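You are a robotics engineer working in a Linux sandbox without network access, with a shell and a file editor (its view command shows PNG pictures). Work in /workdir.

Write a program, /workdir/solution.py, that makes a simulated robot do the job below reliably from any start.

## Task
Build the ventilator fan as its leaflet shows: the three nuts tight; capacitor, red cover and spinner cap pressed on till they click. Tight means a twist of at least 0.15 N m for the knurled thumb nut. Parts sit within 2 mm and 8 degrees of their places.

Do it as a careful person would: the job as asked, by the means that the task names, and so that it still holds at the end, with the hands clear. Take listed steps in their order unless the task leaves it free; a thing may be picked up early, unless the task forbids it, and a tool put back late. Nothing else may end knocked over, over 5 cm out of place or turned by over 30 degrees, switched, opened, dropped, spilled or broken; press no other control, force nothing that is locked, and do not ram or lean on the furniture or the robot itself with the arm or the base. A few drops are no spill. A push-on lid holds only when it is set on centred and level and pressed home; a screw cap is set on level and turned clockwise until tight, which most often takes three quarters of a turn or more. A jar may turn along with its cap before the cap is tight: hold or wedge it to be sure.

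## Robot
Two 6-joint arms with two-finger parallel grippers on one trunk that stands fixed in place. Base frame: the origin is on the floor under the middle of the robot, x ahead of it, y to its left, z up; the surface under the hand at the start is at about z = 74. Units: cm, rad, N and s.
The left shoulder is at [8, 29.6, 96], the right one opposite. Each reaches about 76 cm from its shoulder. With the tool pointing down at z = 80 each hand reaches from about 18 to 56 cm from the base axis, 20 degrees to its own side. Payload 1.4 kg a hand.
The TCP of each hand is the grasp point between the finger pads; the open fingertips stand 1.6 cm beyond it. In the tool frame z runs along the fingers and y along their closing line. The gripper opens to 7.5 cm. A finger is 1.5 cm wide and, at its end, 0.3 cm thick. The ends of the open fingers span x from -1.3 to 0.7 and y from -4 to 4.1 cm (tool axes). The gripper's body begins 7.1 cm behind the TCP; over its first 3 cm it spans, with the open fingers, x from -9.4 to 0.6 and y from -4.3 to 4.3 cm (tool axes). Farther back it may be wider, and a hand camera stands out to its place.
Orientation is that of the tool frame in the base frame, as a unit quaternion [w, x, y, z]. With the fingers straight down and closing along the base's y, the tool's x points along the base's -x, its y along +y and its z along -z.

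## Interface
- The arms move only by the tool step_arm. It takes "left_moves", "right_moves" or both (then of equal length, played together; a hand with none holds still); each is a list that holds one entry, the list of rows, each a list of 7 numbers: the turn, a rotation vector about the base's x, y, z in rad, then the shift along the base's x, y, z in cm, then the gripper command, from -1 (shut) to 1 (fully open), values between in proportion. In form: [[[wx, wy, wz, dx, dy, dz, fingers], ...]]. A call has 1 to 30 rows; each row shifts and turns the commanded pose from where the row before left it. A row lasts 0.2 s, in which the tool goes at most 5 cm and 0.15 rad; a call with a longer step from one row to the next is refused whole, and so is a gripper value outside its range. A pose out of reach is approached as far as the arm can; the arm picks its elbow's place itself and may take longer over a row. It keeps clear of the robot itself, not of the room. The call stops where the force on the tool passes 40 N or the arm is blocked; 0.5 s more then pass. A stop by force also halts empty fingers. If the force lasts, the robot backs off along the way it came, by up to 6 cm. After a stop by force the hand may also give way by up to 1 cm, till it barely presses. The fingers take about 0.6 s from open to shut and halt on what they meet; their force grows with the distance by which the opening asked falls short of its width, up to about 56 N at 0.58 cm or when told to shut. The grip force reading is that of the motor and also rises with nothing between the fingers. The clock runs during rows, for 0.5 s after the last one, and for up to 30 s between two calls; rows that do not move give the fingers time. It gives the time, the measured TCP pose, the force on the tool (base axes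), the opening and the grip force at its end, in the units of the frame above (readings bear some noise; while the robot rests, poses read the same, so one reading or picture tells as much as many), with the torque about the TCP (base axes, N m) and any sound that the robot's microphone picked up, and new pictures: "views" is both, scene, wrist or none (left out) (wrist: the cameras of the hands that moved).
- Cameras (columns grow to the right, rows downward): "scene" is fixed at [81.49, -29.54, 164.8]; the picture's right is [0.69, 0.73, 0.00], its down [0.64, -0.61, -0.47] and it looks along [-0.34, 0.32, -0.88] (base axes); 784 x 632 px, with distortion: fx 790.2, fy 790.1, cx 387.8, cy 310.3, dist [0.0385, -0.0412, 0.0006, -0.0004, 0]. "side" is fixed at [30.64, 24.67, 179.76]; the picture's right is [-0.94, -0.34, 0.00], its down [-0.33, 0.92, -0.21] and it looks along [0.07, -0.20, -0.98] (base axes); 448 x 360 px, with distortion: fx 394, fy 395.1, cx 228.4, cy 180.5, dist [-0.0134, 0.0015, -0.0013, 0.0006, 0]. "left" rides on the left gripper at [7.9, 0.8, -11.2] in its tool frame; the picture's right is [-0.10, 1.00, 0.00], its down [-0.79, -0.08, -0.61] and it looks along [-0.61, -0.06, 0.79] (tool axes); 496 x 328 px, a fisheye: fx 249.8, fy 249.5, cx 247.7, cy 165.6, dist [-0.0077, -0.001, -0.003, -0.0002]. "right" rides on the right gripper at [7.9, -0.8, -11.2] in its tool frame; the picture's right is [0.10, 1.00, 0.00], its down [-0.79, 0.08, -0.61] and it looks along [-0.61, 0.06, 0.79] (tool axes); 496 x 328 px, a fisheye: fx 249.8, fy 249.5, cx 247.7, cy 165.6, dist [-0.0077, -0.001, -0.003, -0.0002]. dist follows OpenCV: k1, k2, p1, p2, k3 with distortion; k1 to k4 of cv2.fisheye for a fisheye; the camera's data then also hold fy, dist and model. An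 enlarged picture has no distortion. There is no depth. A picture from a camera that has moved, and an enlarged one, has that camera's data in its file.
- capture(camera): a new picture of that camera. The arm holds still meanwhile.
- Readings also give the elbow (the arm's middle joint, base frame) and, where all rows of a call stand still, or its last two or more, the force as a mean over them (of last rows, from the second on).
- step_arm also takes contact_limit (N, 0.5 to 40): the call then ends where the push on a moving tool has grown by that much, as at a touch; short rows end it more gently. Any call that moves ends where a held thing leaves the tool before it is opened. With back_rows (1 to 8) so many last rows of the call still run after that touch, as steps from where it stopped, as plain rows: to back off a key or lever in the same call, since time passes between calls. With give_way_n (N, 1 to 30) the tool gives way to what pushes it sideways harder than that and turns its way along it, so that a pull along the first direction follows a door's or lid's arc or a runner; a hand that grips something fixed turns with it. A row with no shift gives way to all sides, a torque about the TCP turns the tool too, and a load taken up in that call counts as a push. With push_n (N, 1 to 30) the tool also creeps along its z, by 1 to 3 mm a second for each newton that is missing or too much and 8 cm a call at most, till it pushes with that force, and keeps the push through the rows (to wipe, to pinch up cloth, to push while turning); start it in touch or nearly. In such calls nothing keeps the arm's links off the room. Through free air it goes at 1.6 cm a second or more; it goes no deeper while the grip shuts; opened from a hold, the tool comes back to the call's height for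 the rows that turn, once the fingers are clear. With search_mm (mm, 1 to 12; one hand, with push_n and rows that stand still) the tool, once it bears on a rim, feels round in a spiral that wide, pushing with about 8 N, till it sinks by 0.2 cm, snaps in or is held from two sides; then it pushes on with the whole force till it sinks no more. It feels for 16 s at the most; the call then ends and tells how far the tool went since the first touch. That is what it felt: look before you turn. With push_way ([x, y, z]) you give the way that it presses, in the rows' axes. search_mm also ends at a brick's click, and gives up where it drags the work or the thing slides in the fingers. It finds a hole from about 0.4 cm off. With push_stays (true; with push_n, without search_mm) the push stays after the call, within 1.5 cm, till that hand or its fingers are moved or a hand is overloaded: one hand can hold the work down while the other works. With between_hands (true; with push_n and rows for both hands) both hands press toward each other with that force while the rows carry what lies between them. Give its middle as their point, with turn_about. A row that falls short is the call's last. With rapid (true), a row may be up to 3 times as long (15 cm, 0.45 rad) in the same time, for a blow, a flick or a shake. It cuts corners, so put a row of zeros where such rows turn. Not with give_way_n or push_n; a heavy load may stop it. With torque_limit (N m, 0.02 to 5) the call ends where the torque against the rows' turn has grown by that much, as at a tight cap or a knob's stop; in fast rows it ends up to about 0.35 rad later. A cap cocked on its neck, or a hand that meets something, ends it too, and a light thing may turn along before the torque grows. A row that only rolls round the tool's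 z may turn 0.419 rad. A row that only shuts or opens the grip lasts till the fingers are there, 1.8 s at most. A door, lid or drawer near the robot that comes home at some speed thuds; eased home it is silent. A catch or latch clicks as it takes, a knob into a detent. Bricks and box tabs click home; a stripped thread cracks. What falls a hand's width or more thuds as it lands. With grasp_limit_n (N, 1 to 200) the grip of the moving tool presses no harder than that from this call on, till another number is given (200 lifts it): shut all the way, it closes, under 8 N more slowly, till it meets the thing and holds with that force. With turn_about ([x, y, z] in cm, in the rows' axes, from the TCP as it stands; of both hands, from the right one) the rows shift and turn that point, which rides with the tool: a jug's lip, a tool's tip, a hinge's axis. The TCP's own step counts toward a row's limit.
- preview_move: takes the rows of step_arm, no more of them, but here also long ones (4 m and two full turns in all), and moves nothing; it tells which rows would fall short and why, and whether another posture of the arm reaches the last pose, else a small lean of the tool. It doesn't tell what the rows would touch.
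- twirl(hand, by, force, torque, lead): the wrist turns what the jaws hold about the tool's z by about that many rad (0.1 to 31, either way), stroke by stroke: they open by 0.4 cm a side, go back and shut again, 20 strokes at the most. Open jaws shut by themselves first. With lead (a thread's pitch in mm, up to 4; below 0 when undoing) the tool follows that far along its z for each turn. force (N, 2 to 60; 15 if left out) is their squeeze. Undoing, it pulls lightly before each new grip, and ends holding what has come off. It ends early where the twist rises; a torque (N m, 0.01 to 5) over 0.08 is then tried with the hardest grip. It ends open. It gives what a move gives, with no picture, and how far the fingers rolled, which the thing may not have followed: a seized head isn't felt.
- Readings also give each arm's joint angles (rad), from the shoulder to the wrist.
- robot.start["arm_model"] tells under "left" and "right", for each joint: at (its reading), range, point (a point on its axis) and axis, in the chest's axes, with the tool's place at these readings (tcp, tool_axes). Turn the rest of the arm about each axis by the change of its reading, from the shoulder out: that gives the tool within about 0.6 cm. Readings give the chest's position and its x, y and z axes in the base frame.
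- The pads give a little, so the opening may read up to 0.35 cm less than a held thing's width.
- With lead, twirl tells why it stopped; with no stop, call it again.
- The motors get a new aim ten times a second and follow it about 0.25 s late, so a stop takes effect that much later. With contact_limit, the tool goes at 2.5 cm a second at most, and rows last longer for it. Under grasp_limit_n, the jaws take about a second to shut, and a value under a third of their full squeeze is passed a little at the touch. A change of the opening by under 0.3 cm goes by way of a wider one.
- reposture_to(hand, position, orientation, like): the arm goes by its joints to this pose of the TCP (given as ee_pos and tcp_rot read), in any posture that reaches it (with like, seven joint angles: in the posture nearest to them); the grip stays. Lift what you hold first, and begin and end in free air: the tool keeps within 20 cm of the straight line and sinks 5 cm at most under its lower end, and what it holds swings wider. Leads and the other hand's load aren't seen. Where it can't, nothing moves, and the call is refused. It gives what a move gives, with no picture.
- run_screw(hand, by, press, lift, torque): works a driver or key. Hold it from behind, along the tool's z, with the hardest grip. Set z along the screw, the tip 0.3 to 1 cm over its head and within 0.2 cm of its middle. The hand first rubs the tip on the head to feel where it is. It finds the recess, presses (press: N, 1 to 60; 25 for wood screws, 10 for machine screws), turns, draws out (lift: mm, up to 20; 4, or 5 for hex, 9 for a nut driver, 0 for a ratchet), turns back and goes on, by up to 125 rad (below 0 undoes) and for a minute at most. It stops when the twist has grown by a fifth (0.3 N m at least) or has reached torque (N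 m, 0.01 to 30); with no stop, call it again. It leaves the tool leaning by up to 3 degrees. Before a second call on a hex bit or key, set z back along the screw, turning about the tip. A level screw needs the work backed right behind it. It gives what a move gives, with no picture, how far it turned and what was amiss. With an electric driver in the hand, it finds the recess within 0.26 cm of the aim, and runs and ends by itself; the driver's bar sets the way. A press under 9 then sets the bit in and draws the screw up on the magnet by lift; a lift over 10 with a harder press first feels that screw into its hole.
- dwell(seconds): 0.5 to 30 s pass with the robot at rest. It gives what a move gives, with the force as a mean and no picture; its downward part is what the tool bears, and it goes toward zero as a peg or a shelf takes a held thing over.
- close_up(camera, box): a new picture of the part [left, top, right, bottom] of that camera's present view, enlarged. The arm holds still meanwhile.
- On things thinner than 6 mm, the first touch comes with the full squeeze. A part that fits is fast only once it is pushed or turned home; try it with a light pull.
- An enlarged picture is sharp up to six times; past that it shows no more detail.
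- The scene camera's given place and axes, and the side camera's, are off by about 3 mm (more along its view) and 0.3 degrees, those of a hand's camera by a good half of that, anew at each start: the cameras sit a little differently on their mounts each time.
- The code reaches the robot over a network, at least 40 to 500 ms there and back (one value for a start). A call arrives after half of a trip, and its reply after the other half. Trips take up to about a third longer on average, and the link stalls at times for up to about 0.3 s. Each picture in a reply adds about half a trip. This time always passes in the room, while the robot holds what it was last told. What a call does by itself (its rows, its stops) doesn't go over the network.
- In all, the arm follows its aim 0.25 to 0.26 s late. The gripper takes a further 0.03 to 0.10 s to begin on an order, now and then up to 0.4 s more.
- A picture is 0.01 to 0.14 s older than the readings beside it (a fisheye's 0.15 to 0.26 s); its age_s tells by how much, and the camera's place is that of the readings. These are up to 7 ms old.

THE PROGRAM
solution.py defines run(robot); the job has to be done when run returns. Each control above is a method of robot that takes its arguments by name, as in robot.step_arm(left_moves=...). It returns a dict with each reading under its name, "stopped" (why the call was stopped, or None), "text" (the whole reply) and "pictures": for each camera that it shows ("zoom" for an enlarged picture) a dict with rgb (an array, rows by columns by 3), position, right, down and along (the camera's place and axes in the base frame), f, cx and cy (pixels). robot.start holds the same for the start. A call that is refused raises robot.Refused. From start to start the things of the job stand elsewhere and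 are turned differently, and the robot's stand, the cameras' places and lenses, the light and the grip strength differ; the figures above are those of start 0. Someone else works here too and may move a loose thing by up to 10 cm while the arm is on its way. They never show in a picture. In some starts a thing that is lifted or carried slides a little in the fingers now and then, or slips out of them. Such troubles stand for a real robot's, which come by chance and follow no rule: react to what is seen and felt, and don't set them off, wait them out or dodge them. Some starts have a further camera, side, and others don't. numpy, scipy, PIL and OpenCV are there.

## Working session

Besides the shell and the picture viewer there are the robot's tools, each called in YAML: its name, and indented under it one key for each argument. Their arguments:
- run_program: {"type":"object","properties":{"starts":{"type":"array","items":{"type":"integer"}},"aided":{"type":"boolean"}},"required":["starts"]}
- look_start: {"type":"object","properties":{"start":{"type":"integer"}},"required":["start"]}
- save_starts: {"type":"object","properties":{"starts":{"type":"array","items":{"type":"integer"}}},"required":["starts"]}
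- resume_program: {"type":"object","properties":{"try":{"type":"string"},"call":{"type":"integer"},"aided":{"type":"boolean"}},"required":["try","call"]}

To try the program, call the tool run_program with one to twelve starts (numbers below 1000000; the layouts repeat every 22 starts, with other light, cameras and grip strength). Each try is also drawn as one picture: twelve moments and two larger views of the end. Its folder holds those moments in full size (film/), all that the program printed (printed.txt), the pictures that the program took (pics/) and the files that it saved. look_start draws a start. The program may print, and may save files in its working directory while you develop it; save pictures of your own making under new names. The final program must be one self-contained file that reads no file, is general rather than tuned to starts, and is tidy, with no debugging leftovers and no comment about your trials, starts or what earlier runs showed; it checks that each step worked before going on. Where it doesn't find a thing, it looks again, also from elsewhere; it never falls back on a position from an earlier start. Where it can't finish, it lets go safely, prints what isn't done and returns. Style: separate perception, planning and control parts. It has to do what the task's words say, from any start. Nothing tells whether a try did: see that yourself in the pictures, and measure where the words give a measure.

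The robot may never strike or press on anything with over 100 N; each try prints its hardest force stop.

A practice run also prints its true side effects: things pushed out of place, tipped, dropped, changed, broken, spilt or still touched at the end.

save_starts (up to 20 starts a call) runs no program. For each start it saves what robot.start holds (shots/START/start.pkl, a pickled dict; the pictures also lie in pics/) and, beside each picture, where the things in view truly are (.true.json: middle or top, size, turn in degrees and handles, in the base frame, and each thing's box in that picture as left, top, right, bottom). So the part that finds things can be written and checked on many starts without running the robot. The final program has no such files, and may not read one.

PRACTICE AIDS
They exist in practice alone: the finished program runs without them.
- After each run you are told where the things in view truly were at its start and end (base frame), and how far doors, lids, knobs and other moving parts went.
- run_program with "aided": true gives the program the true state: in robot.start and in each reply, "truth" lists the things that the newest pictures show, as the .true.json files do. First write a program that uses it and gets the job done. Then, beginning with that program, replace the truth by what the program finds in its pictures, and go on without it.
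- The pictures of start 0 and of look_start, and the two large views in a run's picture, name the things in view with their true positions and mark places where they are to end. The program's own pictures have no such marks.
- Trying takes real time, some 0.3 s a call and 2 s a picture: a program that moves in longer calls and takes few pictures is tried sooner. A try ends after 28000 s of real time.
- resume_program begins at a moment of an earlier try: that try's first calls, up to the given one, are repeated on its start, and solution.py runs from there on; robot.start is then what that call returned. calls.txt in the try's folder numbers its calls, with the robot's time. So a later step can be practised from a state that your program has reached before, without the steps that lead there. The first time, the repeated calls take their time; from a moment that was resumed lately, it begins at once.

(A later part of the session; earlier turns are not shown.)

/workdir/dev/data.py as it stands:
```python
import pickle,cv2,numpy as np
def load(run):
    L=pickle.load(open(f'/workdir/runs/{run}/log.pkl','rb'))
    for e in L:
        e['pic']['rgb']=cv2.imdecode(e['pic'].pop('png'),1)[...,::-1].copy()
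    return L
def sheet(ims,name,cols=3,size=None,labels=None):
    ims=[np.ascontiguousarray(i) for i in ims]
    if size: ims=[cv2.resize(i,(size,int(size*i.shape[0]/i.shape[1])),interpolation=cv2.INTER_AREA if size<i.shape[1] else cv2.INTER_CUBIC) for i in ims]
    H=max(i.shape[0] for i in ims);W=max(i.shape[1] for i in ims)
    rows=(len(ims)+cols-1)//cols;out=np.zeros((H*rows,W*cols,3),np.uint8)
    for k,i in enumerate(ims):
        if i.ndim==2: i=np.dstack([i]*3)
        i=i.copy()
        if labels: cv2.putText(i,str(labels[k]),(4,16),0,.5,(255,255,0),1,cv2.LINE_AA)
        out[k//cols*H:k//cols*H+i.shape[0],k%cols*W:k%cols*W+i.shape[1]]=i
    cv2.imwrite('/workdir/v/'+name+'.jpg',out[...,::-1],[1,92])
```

```bash
cd /workdir && cat src/g_finding.py; grep -n "^def \|^class " src/f_calibration.py src/e_fitting.py
```

```text
# ======================================================================================
# Perception: finding things anywhere in a picture
# ======================================================================================

# For each material its brightness, redness and blueness against the table's, and how far they vary.
# Some have further looks: in glare, where they mirror the board or the wall, or from near by.
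GLARE = (0.9, 0.06, 0.06), (0.2, 0.09, 0.09)
PALETTE = {
    "table": [((0.0, 0.005, 0.0), (0.2, 0.03, 0.03))],
    "plate": [((0.22, 0.0, 0.03), (0.3, 0.035, 0.03))],
    "wood": [((0.1, 0.36, -0.33), (0.35, 0.07, 0.09)), ((0.2, 0.27, -0.21), (0.35, 0.04, 0.04))],
    "grey": [((0.45, 0.1, 0.05), (0.35, 0.03, 0.035)), GLARE],
    "steel": [((0.05, 0.11, 0.03), (0.5, 0.04, 0.05)), ((0.1, 0.2, -0.05), (0.3, 0.04, 0.05)), GLARE],
    "white": [((0.65, 0.12, 0.02), (0.33, 0.045, 0.055)), GLARE],
    "black": [((-0.9, 0.1, 0.03), (0.3, 0.08, 0.08)), ((-0.65, 0.3, -0.13), (0.22, 0.07, 0.08)),
              ((-0.45, 0.06, 0.08), (0.13, 0.03, 0.03))],
    "brown": [((-0.45, 0.3, -0.04), (0.35, 0.08, 0.08))],
    "red": [((-0.15, 1.05, 0.03), (0.4, 0.33, 0.09))],
    "copper": [((-0.15, 0.62, -0.45), (0.4, 0.13, 0.17))],
    "orange": [((-0.05, 0.66, -0.68), (0.4, 0.1, 0.18))],
    "brass": [((-0.2, 0.3, -0.77), (0.4, 0.07, 0.17))],
    "teal": [((0.12, -0.62, 0.13), (0.35, 0.18, 0.06))],
}


def stitched(whole, tiles, zoom=2.7):
    """One enlarged picture from tiles, each brought to the exposure of the whole picture."""
    size = tuple(int(zoom * side) for side in whole["rgb"].shape[1::-1])
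    result = {**whole, "rgb": cv2.resize(whole["rgb"], size)}
    result.update({key: zoom * whole[key] for key in ("f", "cx", "cy")})
    for tile in tiles:
        def mapping(target):
            scale = target["f"] / tile["f"]
            return np.array([[scale, 0, target["cx"] - scale * tile["cx"]],
                             [0, scale, target["cy"] - scale * tile["cy"]]])
        same = cv2.warpAffine(whole["rgb"], mapping(whole), tile["rgb"].shape[1::-1], flags=cv2.WARP_INVERSE_MAP)
        pair = np.array([image[::6, ::6].reshape(-1, 3) for image in (same, tile["rgb"])], float)
        pair = pair[:, ((pair > 25) & (pair < 235)).all((0, 2))]
        gain = np.median(pair[0] / pair[1], 0) if pair.size else np.ones(3)
        cv2.warpAffine(cv2.transform(tile["rgb"], np.diag(gain)), mapping(result), size, result["rgb"],
                       cv2.INTER_LINEAR, cv2.BORDER_TRANSPARENT)
    return result


def pixel_grid(low, high, count):
    return np.stack(np.meshgrid(*np.linspace(low, high, count).T), -1).reshape(-1, 2)


UPRIGHT, LYING, SLANTING = [0], [0, 90, 180], [30, 60, 120, 150]


def attitudes(kind, tilts):
    """The turns that a thing may have at these tilts, in steps fine enough for a fit to start from."""
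    stride = np.clip(0.6 / max(kind.radius, kind.height / 2), 0.1, 0.5)
    for tilt in tilts:
        if tilt % 180 == 0:
            spins, yaws = [0], np.arange(0, max(kind.period, stride), stride)
        else:
            spins, yaws = [0, np.pi / 2] if kind.period else [0], np.arange(0, 2 * np.pi, stride)
        if tilt <= 90 or not kind.two_ended:
            for spin, yaw in itertools.product(spins, yaws):
                yield rot(yaw * EZ) @ rot(np.radians(tilt) * EX) @ rot(spin * EZ)


class Finder:
    """Looks for things in one view: first for patches of their colour, then for their edges.

    For a hand's view, hand is the gripper. That camera also sees things from their shaded side.
    """

    def __init__(self, view, room, hand=None):
        self.view, self.room, self.hiding = view, room, [hand] if hand else []
        self.latitude = np.float32([2.0, 1.2, 1.2] if hand else [1, 1, 1])
        self.scale = view.scale(view.at_height(view.size / 2, TABLE))
        self.shrink = min(1.0, 9 / self.scale)
        small = cv2.resize(view.rgb, None, fx=self.shrink, fy=self.shrink, interpolation=cv2.INTER_AREA)
        self.hues = cv2.transform(np.log(small + np.float32(12)), np.array([[1 / 3] * 3, [1, -1, 0], [0, -1, 1]]))
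        self.hues -= self.table_hue()
        self.hues[..., 0] -= self.lighting()
        self.likenesses = {}

    def sample(self, image, pixels):
        places = np.clip((pixels + 0.5) * self.shrink, 0, np.array(image.shape[1::-1]) - 1).astype(int)
        return image[places[:, 1], places[:, 0]]

    def known(self, rays):
        """Distance along each ray to the known thing that it meets first, and the colour there."""
        depth, colours = np.full(len(rays), np.inf), np.full(len(rays), "table", object)
        for body in self.room.things + self.hiding:
            distance, colour = body.cast(self.view.eye, rays)
            nearer = distance < depth
            depth[nearer], colours[nearer] = distance[nearer], colour[nearer]
        return depth, colours

    def table_hue(self):
        """The table's hue at each pixel. Over the whole scene the light's colour changes evenly."""
        pixels = pixel_grid([0, 0], self.view.size - 1, 70)
        places, colours = self.view.at_height(pixels, TABLE), self.known(self.view.rays(pixels))[1]
        table = (colours == "table") & self.room.holds(places) & (self.room.local(places)[:, 1] < WALL)
        chosen = table if table.sum() > 300 else np.isin(colours, ["table", "plate", "wood"])
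        hues = self.sample(self.hues, pixels[chosen]) - [PALETTE[colour][-1][0] for colour in colours[chosen]]
        terms = np.column_stack([np.ones(len(hues)), pixels[chosen] / self.view.size - 0.5])
        trend = np.vstack([np.median(hues, 0), np.zeros((2, 3))])
        for _ in range(1 if self.hiding else 8):
            misfit = np.abs(hues - terms @ trend)[:, 1:].max(1)
            typical = misfit <= np.median(misfit)
            trend[0] += np.median((hues - terms @ trend)[typical], 0)
            if not self.hiding:
                trend[:, 1:] = np.linalg.lstsq(terms[typical], hues[typical, 1:])[0]
        corners = np.array([[[1, x, y] for x in (-0.5, 0.5)] for y in (-0.5, 0.5)]) @ trend
        return np.linspace(*np.linspace(*corners.swapaxes(0, 1), self.hues.shape[1], axis=1), len(self.hues))

    def lighting(self):
        """How much brighter than elsewhere the table is round each pixel."""
        coarse = cv2.resize(self.hues, None, fx=0.125, fy=0.125, interpolation=cv2.INTER_NEAREST)
        table = np.float32((np.abs(coarse) < [0.7, 0.05, 0.04]).all(-1))
        total, weight = (cv2.GaussianBlur(image, (0, 0), 3.0) for image in (table * coarse[..., 0], table))
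        return cv2.resize(total / (weight + 0.02), self.hues.shape[1::-1])

    def likeness(self, colour):
        """From 0 to 1 for each pixel: how much it looks like a material."""
        if colour not in self.likenesses:
            self.likenesses[colour] = self.compare_with(colour)
        return self.likenesses[colour]

    def compare_with(self, colour):
        if colour == "hole":
            around = cv2.morphologyEx(self.hues[..., 0], cv2.MORPH_CLOSE, np.ones((9, 9)))
            return np.clip(1.4 * cv2.blur((around - self.hues[..., 0]) * (around > 0.3), (3, 3)), 0, 1)
        if colour in ("print", "blank"):
            white = cv2.morphologyEx(self.likeness("white"), cv2.MORPH_CLOSE, np.ones((5, 5)))
            ink = cv2.morphologyEx(self.hues[..., 0], cv2.MORPH_BLACKHAT, np.ones((5, 5))) > 0.12
            inked = np.minimum(6 * cv2.GaussianBlur(cv2.erode(white, np.ones((3, 3))) * ink, (0, 0), 2.0), 1)
            return white * (0.3 + 0.7 * (inked if colour == "print" else 1 - inked))
        latitude = 1 if colour in ("table", "plate") else self.latitude
        misses = np.min([np.square((self.hues - middle) / (tolerance * latitude)).sum(-1)
                         for middle, tolerance in np.float32(PALETTE[colour])], 0)
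        likeness = 1 / (1 + (misses / 5) ** 3)
        return likeness if colour in ("table", "plate") else likeness * (1 - self.likeness("table"))

    def patches(self, kind, count):
        """The pixels at which the patches most like a kind's lie."""
        colour, width, height = kind.patch
        coarse = min(1.0, 8 / (width * self.scale * self.shrink))
        likeness = cv2.resize(self.likeness(colour), None, fx=coarse, fy=coarse, interpolation=cv2.INTER_AREA)
        size = width * self.scale * self.shrink * coarse
        blobs = cv2.GaussianBlur(likeness, (0, 0), 0.33 * size) - cv2.GaussianBlur(likeness, (0, 0), 0.8 * size)
        rows, columns = np.nonzero((blobs >= cv2.dilate(blobs, np.ones((5, 5)))) & (blobs > 0.04))
        pixels = (np.stack([columns, rows], 1)[np.argsort(-blobs[rows, columns])] + 0.5) / (coarse * self.shrink) - 0.5
        pixels = pixels[self.room.holds(self.view.at_height(pixels, TABLE + height), 1.5)]
        return [pixel for pixel in pixels if not self.explained(pixel, kind) and self.on_table(pixel, width)][:count]

    def explained(self, pixel, kind):
        """Whether most of a patch's colour belongs to things that are known already."""
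        colour, width, _ = kind.patch
        pixels = pixel_grid(pixel - 0.45 * width * self.scale, pixel + 0.45 * width * self.scale, 7)
        likeness = self.sample(self.likeness(colour), pixels)
        colours = self.known(self.view.rays(pixels))[1]
        return likeness @ np.isin(colours, ["table", "wood", "plate", "brown"]) < 0.4 * likeness.sum()

    def on_table(self, pixel, width):
        """Whether a patch has the table or the board round it, as the leaflet's drawings have not."""
        angles = np.linspace(0, 2 * np.pi, 40)[:, None]
        ring = pixel + (0.6 * width + 1.5) * self.scale * np.hstack([np.cos(angles), np.sin(angles)])
        grounds = [self.sample(self.likeness(colour), ring) for colour in ("table", "wood", "plate")]
        return np.max(grounds, 0).mean() > 0.25

    def colour_score(self, thing):
        """From 0 to 1: how well the picture shows the colours that a thing would have."""
        corners = self.view.project(thing.outline())
        pixels = pixel_grid(corners.min(0), corners.max(0), 22)
        pixels = pixels[self.view.shows(pixels)]
        rays = self.view.rays(pixels)
        depth, colours = thing.cast(self.view.eye, rays)
        colours[depth >= self.known(rays)[0]] = ""
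        shown = [(self.sample(self.likeness(colour), pixels[colours == colour])) for colour in set(colours) - {""}]
        return sum(v.mean() * len(v) ** 0.5 for v in shown) / (sum(len(v) ** 0.5 for v in shown) + 1e-9)

    def spill(self, thing):
        """From 0 to 1: how much of a thing's colour shows close round it, as it would round a part of a larger one."""
        corners = self.view.project(thing.outline())
        hull = corners[ConvexHull(corners).vertices]
        rim = strung(np.vstack([hull, hull[0]]), 3)
        ring = rim + 0.3 * self.view.scale(thing.middle) * unit(rim - rim.mean(0))
        return self.sample(self.likeness(thing.kind.patch[0]), ring).mean()

    def right_end_up(self, thing):
        """Whether a spinner cap shows its dark bore just when it is thought to stand on its head."""
        if thing.kind is not CAP or abs(thing.at[2, 2]) < 0.8:
            return True
        on_head = thing.at[2, 2] < 0
        top = carry(thing.at, pixel_grid([-0.5, -0.5], [0.5, 0.5], 11) @ [EX, EY] + EZ * (0 if on_head else CAP.height))
        return on_head == (self.sample(self.likeness("hole"), self.view.project(top)).max() > 0.5)

    def starts(self, kind, pixel, turn):
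        """The poses with this turn in which a thing would rest with its patch at a pixel."""
        patch, foot = turn[:, 2] * kind.patch[2], (kind.outline @ turn[2]).min()
        for level in {self.room.support(self.view.at_height(pixel, TABLE + z)) for z in (0, 2, 4)}:
            yield pose(turn, self.view.at_height(pixel, level - foot + patch[2]) - patch)

    def steadiness(self, thing):
        """From 0 to 1: how likely a thing is to lie so. It needs something under it, and room."""
        corners = thing.outline()
        lowest = corners[corners[:, 2] < corners[:, 2].min() + 0.15].mean(0)
        gap = min([other.distance(np.vstack([corners, thing.middle])).min() for other in self.room.things] + [9])
        afloat = min(abs(level - lowest[2]) for level in self.room.levels(lowest, 0.3)) > 0.45
        on_leaflet = any(footprint_distance(other, thing.middle[None]) < 0.2 for other in self.room.of_kind(LEAFLET))
        if afloat or on_leaflet or gap < -0.4 or not self.room.holds(thing.middle):
            return 0.0
        propped = gap < 0.6 and lowest[2] < TABLE + 0.4 and thing.kind.height < 2 * thing.kind.radius
        lying = abs(thing.tilt - np.pi / 2) < 0.12
        likelihood = 1.0 if thing.tilt < 0.1 else 0.8 if lying else 0.7 if propped or thing.tilt > 3.04 else 0.5
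        return likelihood ** (0.55 if self.hiding else 1) / (1 + (min(gap, 0) / 0.5) ** 2)

    def best_pose(self, kind, pixel, tilts):
        """The likeliest pose of a thing at a patch, and its merit."""
        scale = self.view.scale(self.view.at_height(pixel, TABLE))
        leeway = 0.5 + 0.15 * max(kind.patch[1], 1.5 * kind.height)
        view = self.view.around(pixel, (np.hypot(kind.radius, kind.height) + 0.5 + leeway) * scale, 360)
        reach = leeway * scale * view.f / self.view.f
        others = [body for body in self.room.things if self.near(body, pixel, kind)] + self.hiding
        guesses = []
        for turn in attitudes(kind, tilts):
            for at in self.starts(kind, pixel, turn):
                edges = Edges(view, Body(kind.solids, at), others)
                if len(edges.points) > 8:
                    (score, shift), = edges.best_shifts(at, reach)
                    middle = carry(at, kind.middle)
                    at = shifted(at, view.at_height(view.project(middle) + shift, middle[2]) - middle)
                    guesses.append((score * edges.share ** 0.3, Thing(kind, at)))
        guesses = sorted(guesses, key=lambda guess: -guess[0])[:24]
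        guesses = sorted(guesses, key=lambda guess: -guess[0] * self.colour_score(guess[1]))
        best, best_merit = None, 0.0
        for _, thing in guesses[:3 if len(tilts) == 1 else 6]:
            for radius in (8, 3):
                fit = fit_pose(view, thing, resting_spread(thing), others, radius)
                thing.at = fit.at
            merit = fit.score / kind.contrast * fit.share ** 0.3 * self.colour_score(thing) * self.steadiness(thing)
            merit *= 1 if self.right_end_up(thing) else 0.4
            if merit > best_merit and (tilts is not SLANTING or abs(wrap(thing.tilt, np.pi / 2)) > 0.2):
                best, best_merit = thing, merit
        return best, best_merit

    def near(self, thing, pixel, kind):
        away = thing.middle - self.view.eye
        size = sum(np.hypot(k.radius, k.height) for k in (kind, thing.kind))
        return norm(np.cross(away, self.view.rays(pixel))) < size

    def rival(self, thing):
        """The pose on the other side of the board's edge that would look the same, if there is one."""
        foot = thing.outline()[:, 2].min()
        for level in self.room.levels(thing.middle, 2):
            middle = self.view.at_height(self.view.project(thing.middle), thing.middle[2] + level - foot)
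            other = Thing(thing.kind, shifted(thing.at, middle - thing.middle))
            if abs(level - foot) > 0.6 and self.steadiness(other):
                return other.at
        return None

    def likeliest_kind(self, thing, kinds):
        """Which of some kinds of the same colour a thing is. It stays what it was unless another is clearly better."""
        def merit(kind):
            pixels = sorted(self.patches(kind, 4), key=lambda pixel: norm(pixel - self.view.project(thing.middle)))
            seen, merit = self.best_pose(kind, pixels[0], LYING) if pixels else (None, 0.0)
            there = seen and norm(seen.middle - thing.middle) < 2.5
            merit = merit * (1 - self.spill(seen)) if there else 0.0
            return max(1.3 * merit, 0.3) if kind is thing.kind else merit
        return max(kinds, key=merit)

    def find(self, wanted, least, spare, *tilts):
        """Adds to the room the missing things of the wanted kinds that show with at least this merit."""
        wanted = [kind for kind in self.room.missing() if kind in wanted]
        finds = [(*self.best_pose(kind, pixel, group), pixel) for kind in dict.fromkeys(wanted)
                 for pixel in self.patches(kind, wanted.count(kind) + spare) for group in tilts]
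        for thing, merit, pixel in sorted(finds, key=lambda find: -find[1]):
            if merit < least or thing.kind not in wanted or self.room.is_ruled_out(thing):
                continue
            if not self.explained(pixel, thing.kind) and self.steadiness(thing):
                wanted.remove(thing.kind)
                thing.rival = self.rival(thing) if thing.kind.radius < 4 else None
                if self.hiding:
                    unclear = merit < 0.45 or abs(wrap(thing.tilt, np.pi / 2)) > 0.2
                else:
                    unclear = merit < 0.3 or thing.tilt > 0.1 or thing.kind in (CAP, ROTOR) or thing.rival is not None
                thing.doubtful = unclear and thing.kind is not BOARD
                self.room.things.append(thing)

    def find_surroundings(self):
        """The leaflet stands behind the board and to its right, square to the table."""
        board, = self.room.of_kind(BOARD)
        at = upright(*board.at[:2, 3], TABLE, wrap(yaw_of(board.at), np.pi)) @ pose(None, (20, -25, 0))
        view = self.view.around(self.view.project(carry(at, LEAFLET.middle)), 45 * self.scale, 500)
        fit = search_pose(view, Body(LEAFLET.solids, at), spread_of([2.5, 3.5, 0.05], [0.002, 0.002, 0.03], at[:3, :3]))
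        at = fit.at if fit.score > 0.2 else at
        self.room.things.append(Thing(LEAFLET, at))
        self.room.workplace = upright(*board.at[:2, 3], TABLE, yaw_of(at))

    def find_missing(self, kinds=tuple(KIT)):
        """Large things first, as they hide others; then clear cases before faint and slanting ones."""
        kinds = set(kinds)
        self.find(kinds & {BOARD, FRAME}, 0.15, 7, UPRIGHT)
        if not self.room.of_kind(BOARD):
            return
        if not self.room.of_kind(LEAFLET):
            self.find_surroundings()
        parts = kinds - {BOARD, FRAME}
        self.find(parts & {PROPELLER, SHIELD, STATOR}, 0.25, 2, UPRIGHT)
        if self.hiding:
            self.find(parts, 0.18, 4, LYING, SLANTING)
        else:
            self.find(parts - {FUSE, CAP}, 0.33, 10, UPRIGHT)
            self.find(parts, 0.18, 9, LYING)
            self.find(parts, 0.16, 1, SLANTING)


def frame_in_scene(view, frame, error):
    """The pose at which the scene camera shows the frame, if that is about so far from where it is thought."""
    view = view.around(view.project(frame.middle), (14 + 3 * error) * view.scale(frame.middle), 500)
    spread = spread_of([error, error, 0.05], [0.002, 0.002, 0.04])
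    solids = [Body(part.solids, part.at) for part in frame.fitted if error < 2]
    fits = [search_pose(view, Body(frame.solids, frame.at @ upright(0, 0, 0, yaw)), spread, solids)
            for yaw in ([0] if error < 2 else degrees(-60, 60, 6))]
    fit = max(fits, key=lambda fit: fit.score)
    return fit.at if fit.score > 0.15 else None
src/f_calibration.py:5:class Calibration:
src/f_calibration.py:87:def resting_spread(thing):
src/f_calibration.py:98:def model_noise(thing, eye):
src/f_calibration.py:106:def locate(calibration, shot, thing, opening, others, least, again):
src/f_calibration.py:129:def sight(calibration, shot, body, spread, opening, others):
src/f_calibration.py:136:def label_shows(view, at):
src/f_calibration.py:144:def misfit_of(calibration, shot, part, opening, others):
src/f_calibration.py:157:def fit_held(view, thing, expected, tool, across, others):
src/f_calibration.py:184:def locate_held(calibration, shot, thing, hold, centre, opening, others):
src/e_fitting.py:5:class View:
src/e_fitting.py:71:def camera_pose(picture):
src/e_fitting.py:76:class Edges:
src/e_fitting.py:141:class Fit:
src/e_fitting.py:146:def fit_pose(view, body, spread, others=(), reach=8.0):
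src/e_fitting.py:171:def search_pose(view, body, spread, others=()):
```

```bash
cd /workdir && sed -n 85,200p src/f_calibration.py; sed -n 1,186p src/e_fitting.py; grep -n "NUT" src/h_planning.py
```

```text
def resting_spread(thing):
    """How a thing at rest may lie off its pose."""
    error, spin = thing.error, 0.3 * thing.error if thing.kind.period else 1e-3
    if abs(wrap(thing.tilt, np.pi)) < 0.1:
        return spread_of([error, error, 0.06], [0.002, 0.002, spin / max(1, thing.kind.radius / 2)])
    pivot = thing.middle - thing.at[:3, 3]
    if abs(thing.tilt - np.pi / 2) < 0.1:
        return spread_of([error, error, 0.08], [0.02, 0.02, 0.15], pivot=pivot)
    return spread_of([error, error, 0.25], 0.2, pivot=pivot)


def model_noise(thing, eye):
    """The error that a model's own flaws leave in a fitted pose."""
    sight = thing.middle - eye
    flaw = 0.015 / max(thing.kind.radius, thing.kind.height / 3)
    axes = rot(swing(EZ, unit(sight)))
    return spread_of([0.02, 0.02, flaw * norm(sight)], flaw, axes, thing.middle - thing.at[:3, 3])


def locate(calibration, shot, thing, opening, others, least, again):
    """Corrects a thing's pose, and the calibration, from a hand's picture. It tells whether the thing is there."""
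    picture, q = shot
    if thing.rival is not None:
        def misfit(at):
            seen = sight(calibration, shot, Body(thing.solids, at), resting_spread(thing), opening, others)
            return norm(offset_between(at, seen.at)[:3]) - 6 * seen.score
        thing.at, thing.rival = min((thing.at, thing.rival), key=misfit), None
    if not again:
        calibration.regard(thing.at, resting_spread(thing))
    noise = model_noise(thing, picture["position"]) + again * spread_of(0.06, 0.002)
    camera, expected, spread = calibration.expect(q, noise)
    others = [gripper_body(calibration.tool(q), opening), *others]
    fit = search_pose(View(picture, camera), Body(thing.solids, expected), spread, others)
    offset = offset_between(expected, fit.at)
    faint = fit.score < least * thing.kind.contrast or fit.share < (0.03 if thing.fitted else 0.15)
    if faint or offset @ np.linalg.solve(spread, offset) > 40:
        return False
    thing.move_to(calibration.learn(q, camera, fit, noise))
    thing.error = 0.25
    return True


def sight(calibration, shot, body, spread, opening, others):
    """Fits a body to a hand's picture and leaves the calibration as it is."""
    picture, q = shot
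    tool = calibration.tool(q)
    return search_pose(View(picture, tool @ calibration.lens()), body, spread, [gripper_body(tool, opening), *others])


def label_shows(view, at):
    """Whether the red print is seen on top of a fuse carrier at a pose."""
    pixels = view.project(carry(at, pixel_grid([-0.85, -0.4], [0.85, 0.4], 30) @ [EX, EY] + FUSE.height * EZ))
    columns, rows = np.clip(pixels, 0, view.size - 1).astype(int).T
    red, green, _ = np.log(view.rgb[rows, columns] + 12.0).T
    return np.ptp(np.percentile(red - green, [30, 94])) > 0.3


def misfit_of(calibration, shot, part, opening, others):
    """How far over its pose a fitted part is seen, and its tilt; None if it is not seen there."""
    spread = spread_of([0.08, 0.08, 0.4], [0.06, 0.06, 0.03], pivot=part.kind.middle)
    view = View(shot[0], calibration.tool(shot[1]) @ calibration.lens())
    for spin in degrees(0, 66, 6) if part.kind is PROPELLER else [0]:
        fit = sight(calibration, shot, Body(part.solids, part.at @ upright(0, 0, 0, spin)), spread, opening, others)
        seen = Thing(part.kind, fit.at)
        height = seen.middle[2] - part.middle[2]
        if fit.score > 0.17 and height > -0.45 and (part.kind is not FUSE or label_shows(view, fit.at)):
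            return height, seen.tilt
    return None


def fit_held(view, thing, expected, tool, across, others):
    """Fits a thing that should lie so in the fingers. It may be off by across towards one of them.

    It may lie a little off across the line of sight or, if that does not match, have slid up or down.
    A round thing may have spun about its axis. The faint edges of a white thing tell little about depth.
    """
    kind, pinch = thing.kind, carry(tool, EZ)
    depth, swivel = (0.04, 0.025) if kind.patch[0] == "white" else (0.12, 0.06)
    spins = [0, -0.07, 0.07] if kind.period and np.isscalar(kind.bands[0][0]) else [0]
    best, best_merit = None, 0.0
    for slide, swivel in ((0.15 * unit(np.cross(tool[:3, 1], pinch - view.eye)), swivel), (0.5 * EZ, 0.2)):
        spread = spread_of([depth, across, depth], [0.01, swivel, 0.01 + max(spins)], tool[:3, :3],
                           pinch - expected[:3, 3])
        spread[:3, :3] += np.outer(slide, slide)
        handicap = 1.25 if best else 1.0
        for spin, part in itertools.product(spins, np.linspace(-2.5, 2.5, 9)):
            start = Body(thing.solids, shifted(expected, part * slide) @ upright(0, 0, 0, spin))
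            fit = (fit_pose if part else search_pose)(view, start, spread, others)
            offset = offset_between(expected, fit.at)
            merit = fit.score / (1 + offset @ np.linalg.solve(spread, offset) / 40) / handicap
            if best is None or merit > best_merit:
                best, best_merit = fit, merit
        if best.score > 0.35:
            break
    return best


def locate_held(calibration, shot, thing, hold, centre, opening, others):
    """The tool's pose in the frame of the thing that it holds; None if the picture does not show it.

    centre is a point of the thing that lies midway between the fingers. The shaded side of a white thing
    looks like a finger, so such a thing is taken to lie where others did.
    """
    picture, q = shot
    tool, white = calibration.tool(q), thing.kind.patch[0] == "white"
    off_middle = np.median(calibration.midlines or 0) - carry(inverse(hold), centre)[1]
    expected = shifted(tool @ inverse(hold), off_middle * tool[:3, 1])
    fit = fit_held(View(picture, tool @ calibration.lens()), thing, expected, tool,
                   0.01 if white and calibration.midlines else 0.1, [gripper_body(tool, opening), *others])
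    if fit.score > 0.3 and not white:
        calibration.midlines.append(carry(inverse(tool) @ fit.at, centre)[1])
    return inverse(fit.at) @ tool if fit.score > 0.17 else None


# ======================================================================================
# Perception: pictures, and models fitted to their edges
# ======================================================================================

class View:
    """An undistorted picture and the pose of its camera (x right, y down, z along the view)."""

    def __init__(self, picture, at=None):
        self.rgb, self.f = picture["rgb"], picture["f"]
        self.centre = np.array([picture["cx"], picture["cy"]])
        self.size = np.array(self.rgb.shape[1::-1])
        self.at = camera_pose(picture) if at is None else at
        self.tensors = {}

    @property
    def eye(self):
        return self.at[:3, 3]

    def project(self, points):
        local = (np.asarray(points, float) - self.eye) @ self.at[:3, :3]
        return self.f * local[..., :2] / np.maximum(local[..., 2:], 1e-3) + self.centre

    def rays(self, pixels):
        flat = (np.asarray(pixels, float) - self.centre) / self.f
        return unit(flat @ self.at[:3, :2].T + self.at[:3, 2])

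    def at_height(self, pixels, z):
        rays = self.rays(pixels)
        return self.eye + rays * ((z - self.eye[2]) / rays[..., 2:])

    def shows(self, pixels, margin=3):
        return ((pixels >= margin) & (pixels < self.size - 1 - margin)).all(-1)

    def scale(self, point):
        """Pixels for each cm at a point."""
        return self.f / max((point - self.eye) @ self.at[:3, 2], 1.0)

    def around(self, pixel, half, most=np.inf):
        """The part of the view round a pixel, made smaller where it would be over so many pixels wide."""
        low = np.clip(np.round(pixel - half), 0, self.size - 32).astype(int)
        (left, top), (right, bottom) = low, np.maximum(pixel + half, low + 32).astype(int)
        scale = min(1.0, most / (2 * half))
        rgb = cv2.resize(self.rgb[top:bottom, left:right], None, fx=scale, fy=scale, interpolation=cv2.INTER_AREA)
        cx, cy = (self.centre - low + 0.5) * scale - 0.5
        return View({"rgb": rgb, "f": self.f * scale, "cx": cx, "cy": cy}, self.at)

    def tensor(self, blur):
        """The structure tensor of the colour gradients, and the brightness around."""
        if blur not in self.tensors:
            image = cv2.GaussianBlur(self.rgb.astype(np.float32), (0, 0), blur)
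            grey = cv2.transform(image, np.full((1, 3), 1 / 3))
            image = cv2.transform(image, 1.8 * np.eye(3) - 0.8 / 3)
            gx, gy = (cv2.Sobel(image, cv2.CV_32F, *d, scale=blur / 8) for d in ((1, 0), (0, 1)))
            products = [cv2.transform(p, np.full((1, 3), 1 / 3)) for p in (gx * gx, gx * gy, gy * gy)]
            self.tensors[blur] = cv2.merge(products + [cv2.GaussianBlur(grey, (0, 0), 2 * blur) + 24])
        return self.tensors[blur]

    def edge_strength(self, pixels, normals, blur):
        """The step in colour across the normals, and its worth from 0 to 1.

        pixels has one row of places for each normal.
        """
        pixels = pixels.astype(np.float32)
        xx, xy, yy, level = cv2.split(cv2.remap(self.tensor(blur), pixels, None, cv2.INTER_LINEAR))
        nx, ny = normals.astype(np.float32).T[..., None]
        across = xx * nx * nx + 2 * xy * nx * ny + yy * ny * ny
        step = np.sqrt(np.maximum(across - 4 * (xx + yy - across), 0))
        return step, step / (step + 0.07 * level + 1e-6)


def camera_pose(picture):
    axes = np.column_stack([picture["right"], picture["down"], picture["along"]])
    return pose(Rotation.from_matrix(axes).as_matrix(), picture["position"])


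class Edges:
    """Points on the edges of a body that one view shows, in the body's own frame."""

    def __init__(self, view, body, others=(), pitch=6.0):
        self.view = view
        spacing = pitch / view.scale(body.at[:3, 3])
        eye = carry(inverse(body.at), view.eye)
        found = [edge for solid in body.solids for edge in solid.edges(eye, spacing)]
        points, tangents, weights = (np.concatenate(column) for column in zip(*found))
        keep = weights > 0
        points, tangents, weights = points[keep], tangents[keep], weights[keep]
        world = carry(body.at, points)
        rays, lengths = unit(world - view.eye), norm(world - view.eye)
        keep = body.cast(view.eye, rays)[0] > lengths - 0.12
        whole = weights[keep].sum()
        keep &= view.shows(view.project(world))
        for other in others:
            keep[keep] = other.cast(view.eye, rays[keep])[0] > lengths[keep] - 0.12
        self.points, self.tangents, self.weights = points[keep], tangents[keep], weights[keep]
        self.share = self.weights.sum() / max(whole, 1e-9)

    def in_picture(self, at):
        world = carry(at, self.points)
        pixels = self.view.project(world)
        along = unit(self.view.project(world + 0.01 * self.tangents @ at[:3, :3].T) - pixels)
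        return world, pixels, along[:, ::-1] * [1, -1]

    def match(self, at, reach):
        """For each point the offset to the likeliest edge along its normal, and that edge's worth."""
        world, pixels, normals = self.in_picture(at)
        blur = 0.9 if reach < 5 else 1.6
        stride = max(1.0, reach / 8)
        offsets = np.arange(-int(2 * reach / stride) - 1, int(2 * reach / stride) + 2) * stride
        step, worth = self.view.edge_strength(pixels[:, None] + offsets[:, None] * normals[:, None], normals, blur)
        before, here, after = step[:, :-2], step[:, 1:-1], step[:, 2:]
        worth = worth[:, 1:-1] * ((here >= before) & (here > after))
        best = (worth * np.exp(-0.5 * (offsets[1:-1] / reach) ** 2)).argmax(1)
        pick = np.arange(len(best)), best
        bend = np.minimum(before[pick] - 2 * here[pick] + after[pick], -1e-9)
        fraction = np.clip(0.5 * (before[pick] - after[pick]) / bend, -0.5, 0.5)
        return world, normals, offsets[1:-1][best] + stride * fraction, worth[pick]

    def score(self, at, tolerance=1.5):
        """From 0 to 1: how well the picture bears the edges out."""
        if not len(self.points):
            return 0.0
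        _, _, offsets, worth = self.match(at, tolerance)
        return float((self.weights * worth * np.exp(-0.5 * (offsets / tolerance) ** 2)).sum() / self.weights.sum())

    def best_shifts(self, at, reach, count=1):
        """The shifts in the picture, up to reach pixels, at which the edges fit best."""
        _, pixels, normals = self.in_picture(at)
        some = slice(None, None, max(1, len(pixels) // 160))
        pixels, normals, weights = pixels[some], normals[some], self.weights[some]
        steps = np.arange(-int(reach / 3), int(reach / 3) + 1) * 3.0
        shifts = np.stack(np.meshgrid(steps, steps), -1).reshape(-1, 2)
        scores = weights @ self.view.edge_strength(pixels[:, None] + shifts, normals, 1.6)[1] / weights.sum()
        found = []
        for _ in range(count):
            best = scores.argmax()
            found.append((scores[best], shifts[best]))
            scores[norm(shifts - shifts[best]) < 8] = -1
        return found


class Fit:
    def __init__(self, at, score, share, spread):
        self.at, self.score, self.share, self.spread = at, score, share, spread


def fit_pose(view, body, spread, others=(), reach=8.0):
    """Moves a body till its edges lie on those of the picture, no farther than its spread makes likely."""
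    at, stiffness = body.at, np.linalg.inv(spread)
    radii = [radius for radius in reach * 0.7 ** np.arange(12) if radius > 1.6] + [1.5, 1.5]
    for step, radius in enumerate(radii):
        if step in (0, len(radii) // 2):
            edges = Edges(view, Body(body.solids, at), others)
            if len(edges.points) < 6:
                return Fit(at, 0.0, 0.0, spread)
        world, normals, offsets, worth = edges.match(at, radius)
        local = (world - view.eye) @ view.at[:3, :3]
        depth = local[:, 2:]
        slopes = np.hstack([normals, -(normals * local[:, :2]).sum(1, keepdims=True) / depth])
        slopes = slopes * view.f / depth @ view.at[:3, :3].T
        slopes = np.hstack([slopes, np.cross(world - at[:3, 3], slopes)])
        away, move = offset_between(body.at, at), np.zeros(6)
        for _ in range(4):
            misses = (offsets - slopes @ move) / (0.6 * radius)
            trust = edges.weights * worth ** 2 / (1 + misses ** 2) ** 2 / (2 + radius ** 2)
            system = slopes.T * trust @ slopes + stiffness
            move = np.linalg.solve(system, slopes.T @ (trust * offsets) - stiffness @ away)
        at = nudged(at, move)
    return Fit(at, edges.score(at), edges.share, np.linalg.inv(system))


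def search_pose(view, body, spread, others=()):
    """As fit_pose, for a body that may appear many pixels off."""
    edges = Edges(view, body, others)
    if len(edges.points) < 8:
        return Fit(body.at, 0.0, 0.0, spread)
    middle = carry(body.at, edges.points.mean(0))
    moves = np.vstack([np.eye(3), np.cross(np.eye(3), middle - body.at[:3, 3])])
    slopes = (view.project(middle + 0.01 * moves) - view.project(middle)).T / 0.01
    in_picture = slopes @ spread @ slopes.T
    reach = np.clip(3 * np.sqrt(np.linalg.eigvalsh(in_picture)[-1]), 9, 130)
    starts = [nudged(body.at, spread @ slopes.T @ np.linalg.solve(in_picture, shift))
              for _, shift in edges.best_shifts(body.at, reach, 3)]
    fits = [fit_pose(view, Body(body.solids, start), spread, others) for start in starts]
    return max(fits, key=lambda fit: fit.score * min(1, fit.share / edges.share))


349:NUT_OPENING = 3.4
690:            and crowding(room, [at @ hold], NUT_OPENING, things) is not None
691:            and crowding(room, [at @ hold], NUT_OPENING, room.of_kind(ROTOR), 0.4) is not None for at in places]
```

```bash
cd /workdir && grep -n "SETBACK\|search \|reconsider\|room \|take " runs/022_start339/trace.txt | awk -F'[: ]' '$2>520 && $2<790' | cut -c1-230; cat dev/lib.py | head -40
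```

```text
391:538 888  take Fitting R shield[ 55.7 -27.4  74. ] cost 0.8 tilt0 w3.2 o4.8
419:569 936  take Fitting L nut[36.2 23.1 74. ] cost 0.2 tilt0 w2.2 o3.8
426:580 957   SETBACK the nut slipped out of the fingers
430:581 959  take Fitting L nut[36.5 32.5 74. ] cost 0.2 tilt0 w2.2 o3.8
437:591 973   SETBACK the nut slipped out of the fingers
441:592 974  take Errand L nut[69.1 13.1 74. ] cost 1.3 tilt39 w2.2 o3.8
453:612 1005  take Fitting L nut[45.8 32.4 74. ] cost 0.2 tilt0 w2.2 o3.8
522:730 1230  room leaflet[73.6 -7.7 74. ] propeller[65.6 -6.9 74. ] collar[57.4 29.2 74. ] nut[34.  18.4 74. ] nut[36.1 37.1 74. ] missing []
523:730 1230  take Fitting L nut[34.  18.4 74. ] cost 0.3 tilt0 w2.2 o3.8
554:784 1313  room leaflet[73.6 -7.7 74. ] propeller[65.6 -6.9 74. ] collar[57.4 29.2 74. ] nut[36.1 37.1 74. ] missing [nut]
555:784 1313  SETBACK the nut is not in its place
559:784 1313  take Fitting L nut[36.1 37.1 74. ] cost 2.0 tilt0 w2.2 o3.8
import glob,sys
sys.path.insert(0,'/workdir/dev')
for _f in sorted(glob.glob('/workdir/src/*.py')): exec(compile(open(_f).read(),_f,'exec'))
from data import *
import json,time,os
np.set_printoptions(precision=2,suppress=True,linewidth=170,legacy='1.25')
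KINDS={'frame':FRAME,'tube':TUBE,'bearing':BEARING,'stator':STATOR,'rotor':ROTOR,'spacer':SPACER,'shield':SHIELD,'collar':COLLAR,'propeller':PROPELLER,'carrier':FUSE,'nut':NUT}
def true_things(tr):
    return [Thing(KINDS[t['name'].split()[-1]],upright(*t['centre'][:2],t['foot_top_z'][0],np.radians(t['yaw']))) for t in tr if t['name'].split()[-1] in KINDS]
def shot(st): return json.load(open(f'/workdir/shots/{st%22}/pics/000_scene.true.json'))['things']
def draw(view,bodies,others=(),crop=True,up=2):
    im=cv2.resize(view.rgb,None,fx=up,fy=up,interpolation=cv2.INTER_CUBIC) if up!=1 else view.rgb.copy();allp=[]
    for b in bodies:
        e=Edges(view,b,others);_,px,_=e.in_picture(b.at);allp.append(px)
        for p,w in zip(px,e.weights): cv2.circle(im,tuple(np.round(((p+.5)*up-.5)*16).astype(int).tolist()),12,(0,255,0) if w>.6 else (255,0,255),-1,cv2.LINE_AA,4)
    px=np.vstack(allp) if allp else []
    if crop and len(px):
        c=(px.min(0)+px.max(0))/2*up;h=((px.max(0)-px.min(0)).max()/2+15)*up
        im=cv2.getRectSubPix(im,(int(2*h),int(2*h)),tuple(c))
    return im
RUNS={**{k:'005_start%d'%k for k in (0,2,3,4,10,17)},**{k:'011_start%d'%k for k in (1,6,7,11,14,15,18,19)}}
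def mosaic(k):
    L=load(RUNS[k]);return stitched([e for e in L if e['tag']=='full'][0]['pic'],[e['pic'] for e in L if e['tag']=='tile'])
def crop(view,point,half):
    c=view.project(point);h=int(half*view.scale(point));lo=np.clip(np.round(c).astype(int)-h,0,view.size-8);hi=np.clip(lo+2*h,0,view.size)
    return View(dict(rgb=np.ascontiguousarray(view.rgb[lo[1]:hi[1],lo[0]:hi[0]]),f=view.f,cx=view.centre[0]-lo[0],cy=view.centre[1]-lo[1]),view.at)
import pickle
def mos(k): return View({**pickle.load(open('/workdir/dev/mos%d.pkl'%k,'rb')),'rgb':cv2.imread('/workdir/dev/mos%d.png'%k)[...,::-1].copy()})
def pic(path):
    j=json.load(open(path+'.json'));j=j.get('camera',j) if isinstance(j.get('camera'),dict) else j
    return {**j,'rgb':cv2.imread(path+'.png')[...,::-1].copy()}
def survey_mosaic(run,which=0):
    fs=sorted(glob.glob('/workdir/runs/%s/pics/*_scene.png'%run))[1:];n=int(os.path.basename(fs[which])[:3])
    return stitched(pic(fs[which][:-4]),[pic(p[:-4]) for p in [p for p in sorted(glob.glob('/workdir/runs/%s/pics/*_zoom.png'%run),key=lambda p:int(os.path.basename(p).split('_')[0])) if int(os.path.basename(p).split('_')[0])>n][:9]])
def save_mos(k,m):
    cv2.imwrite('/workdir/dev/mos%d.png'%k,m['rgb'][...,::-1]);pickle.dump({a:b for a,b in m.items() if a!='rgb'},open('/workdir/dev/mos%d.pkl'%k,'wb'))
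```

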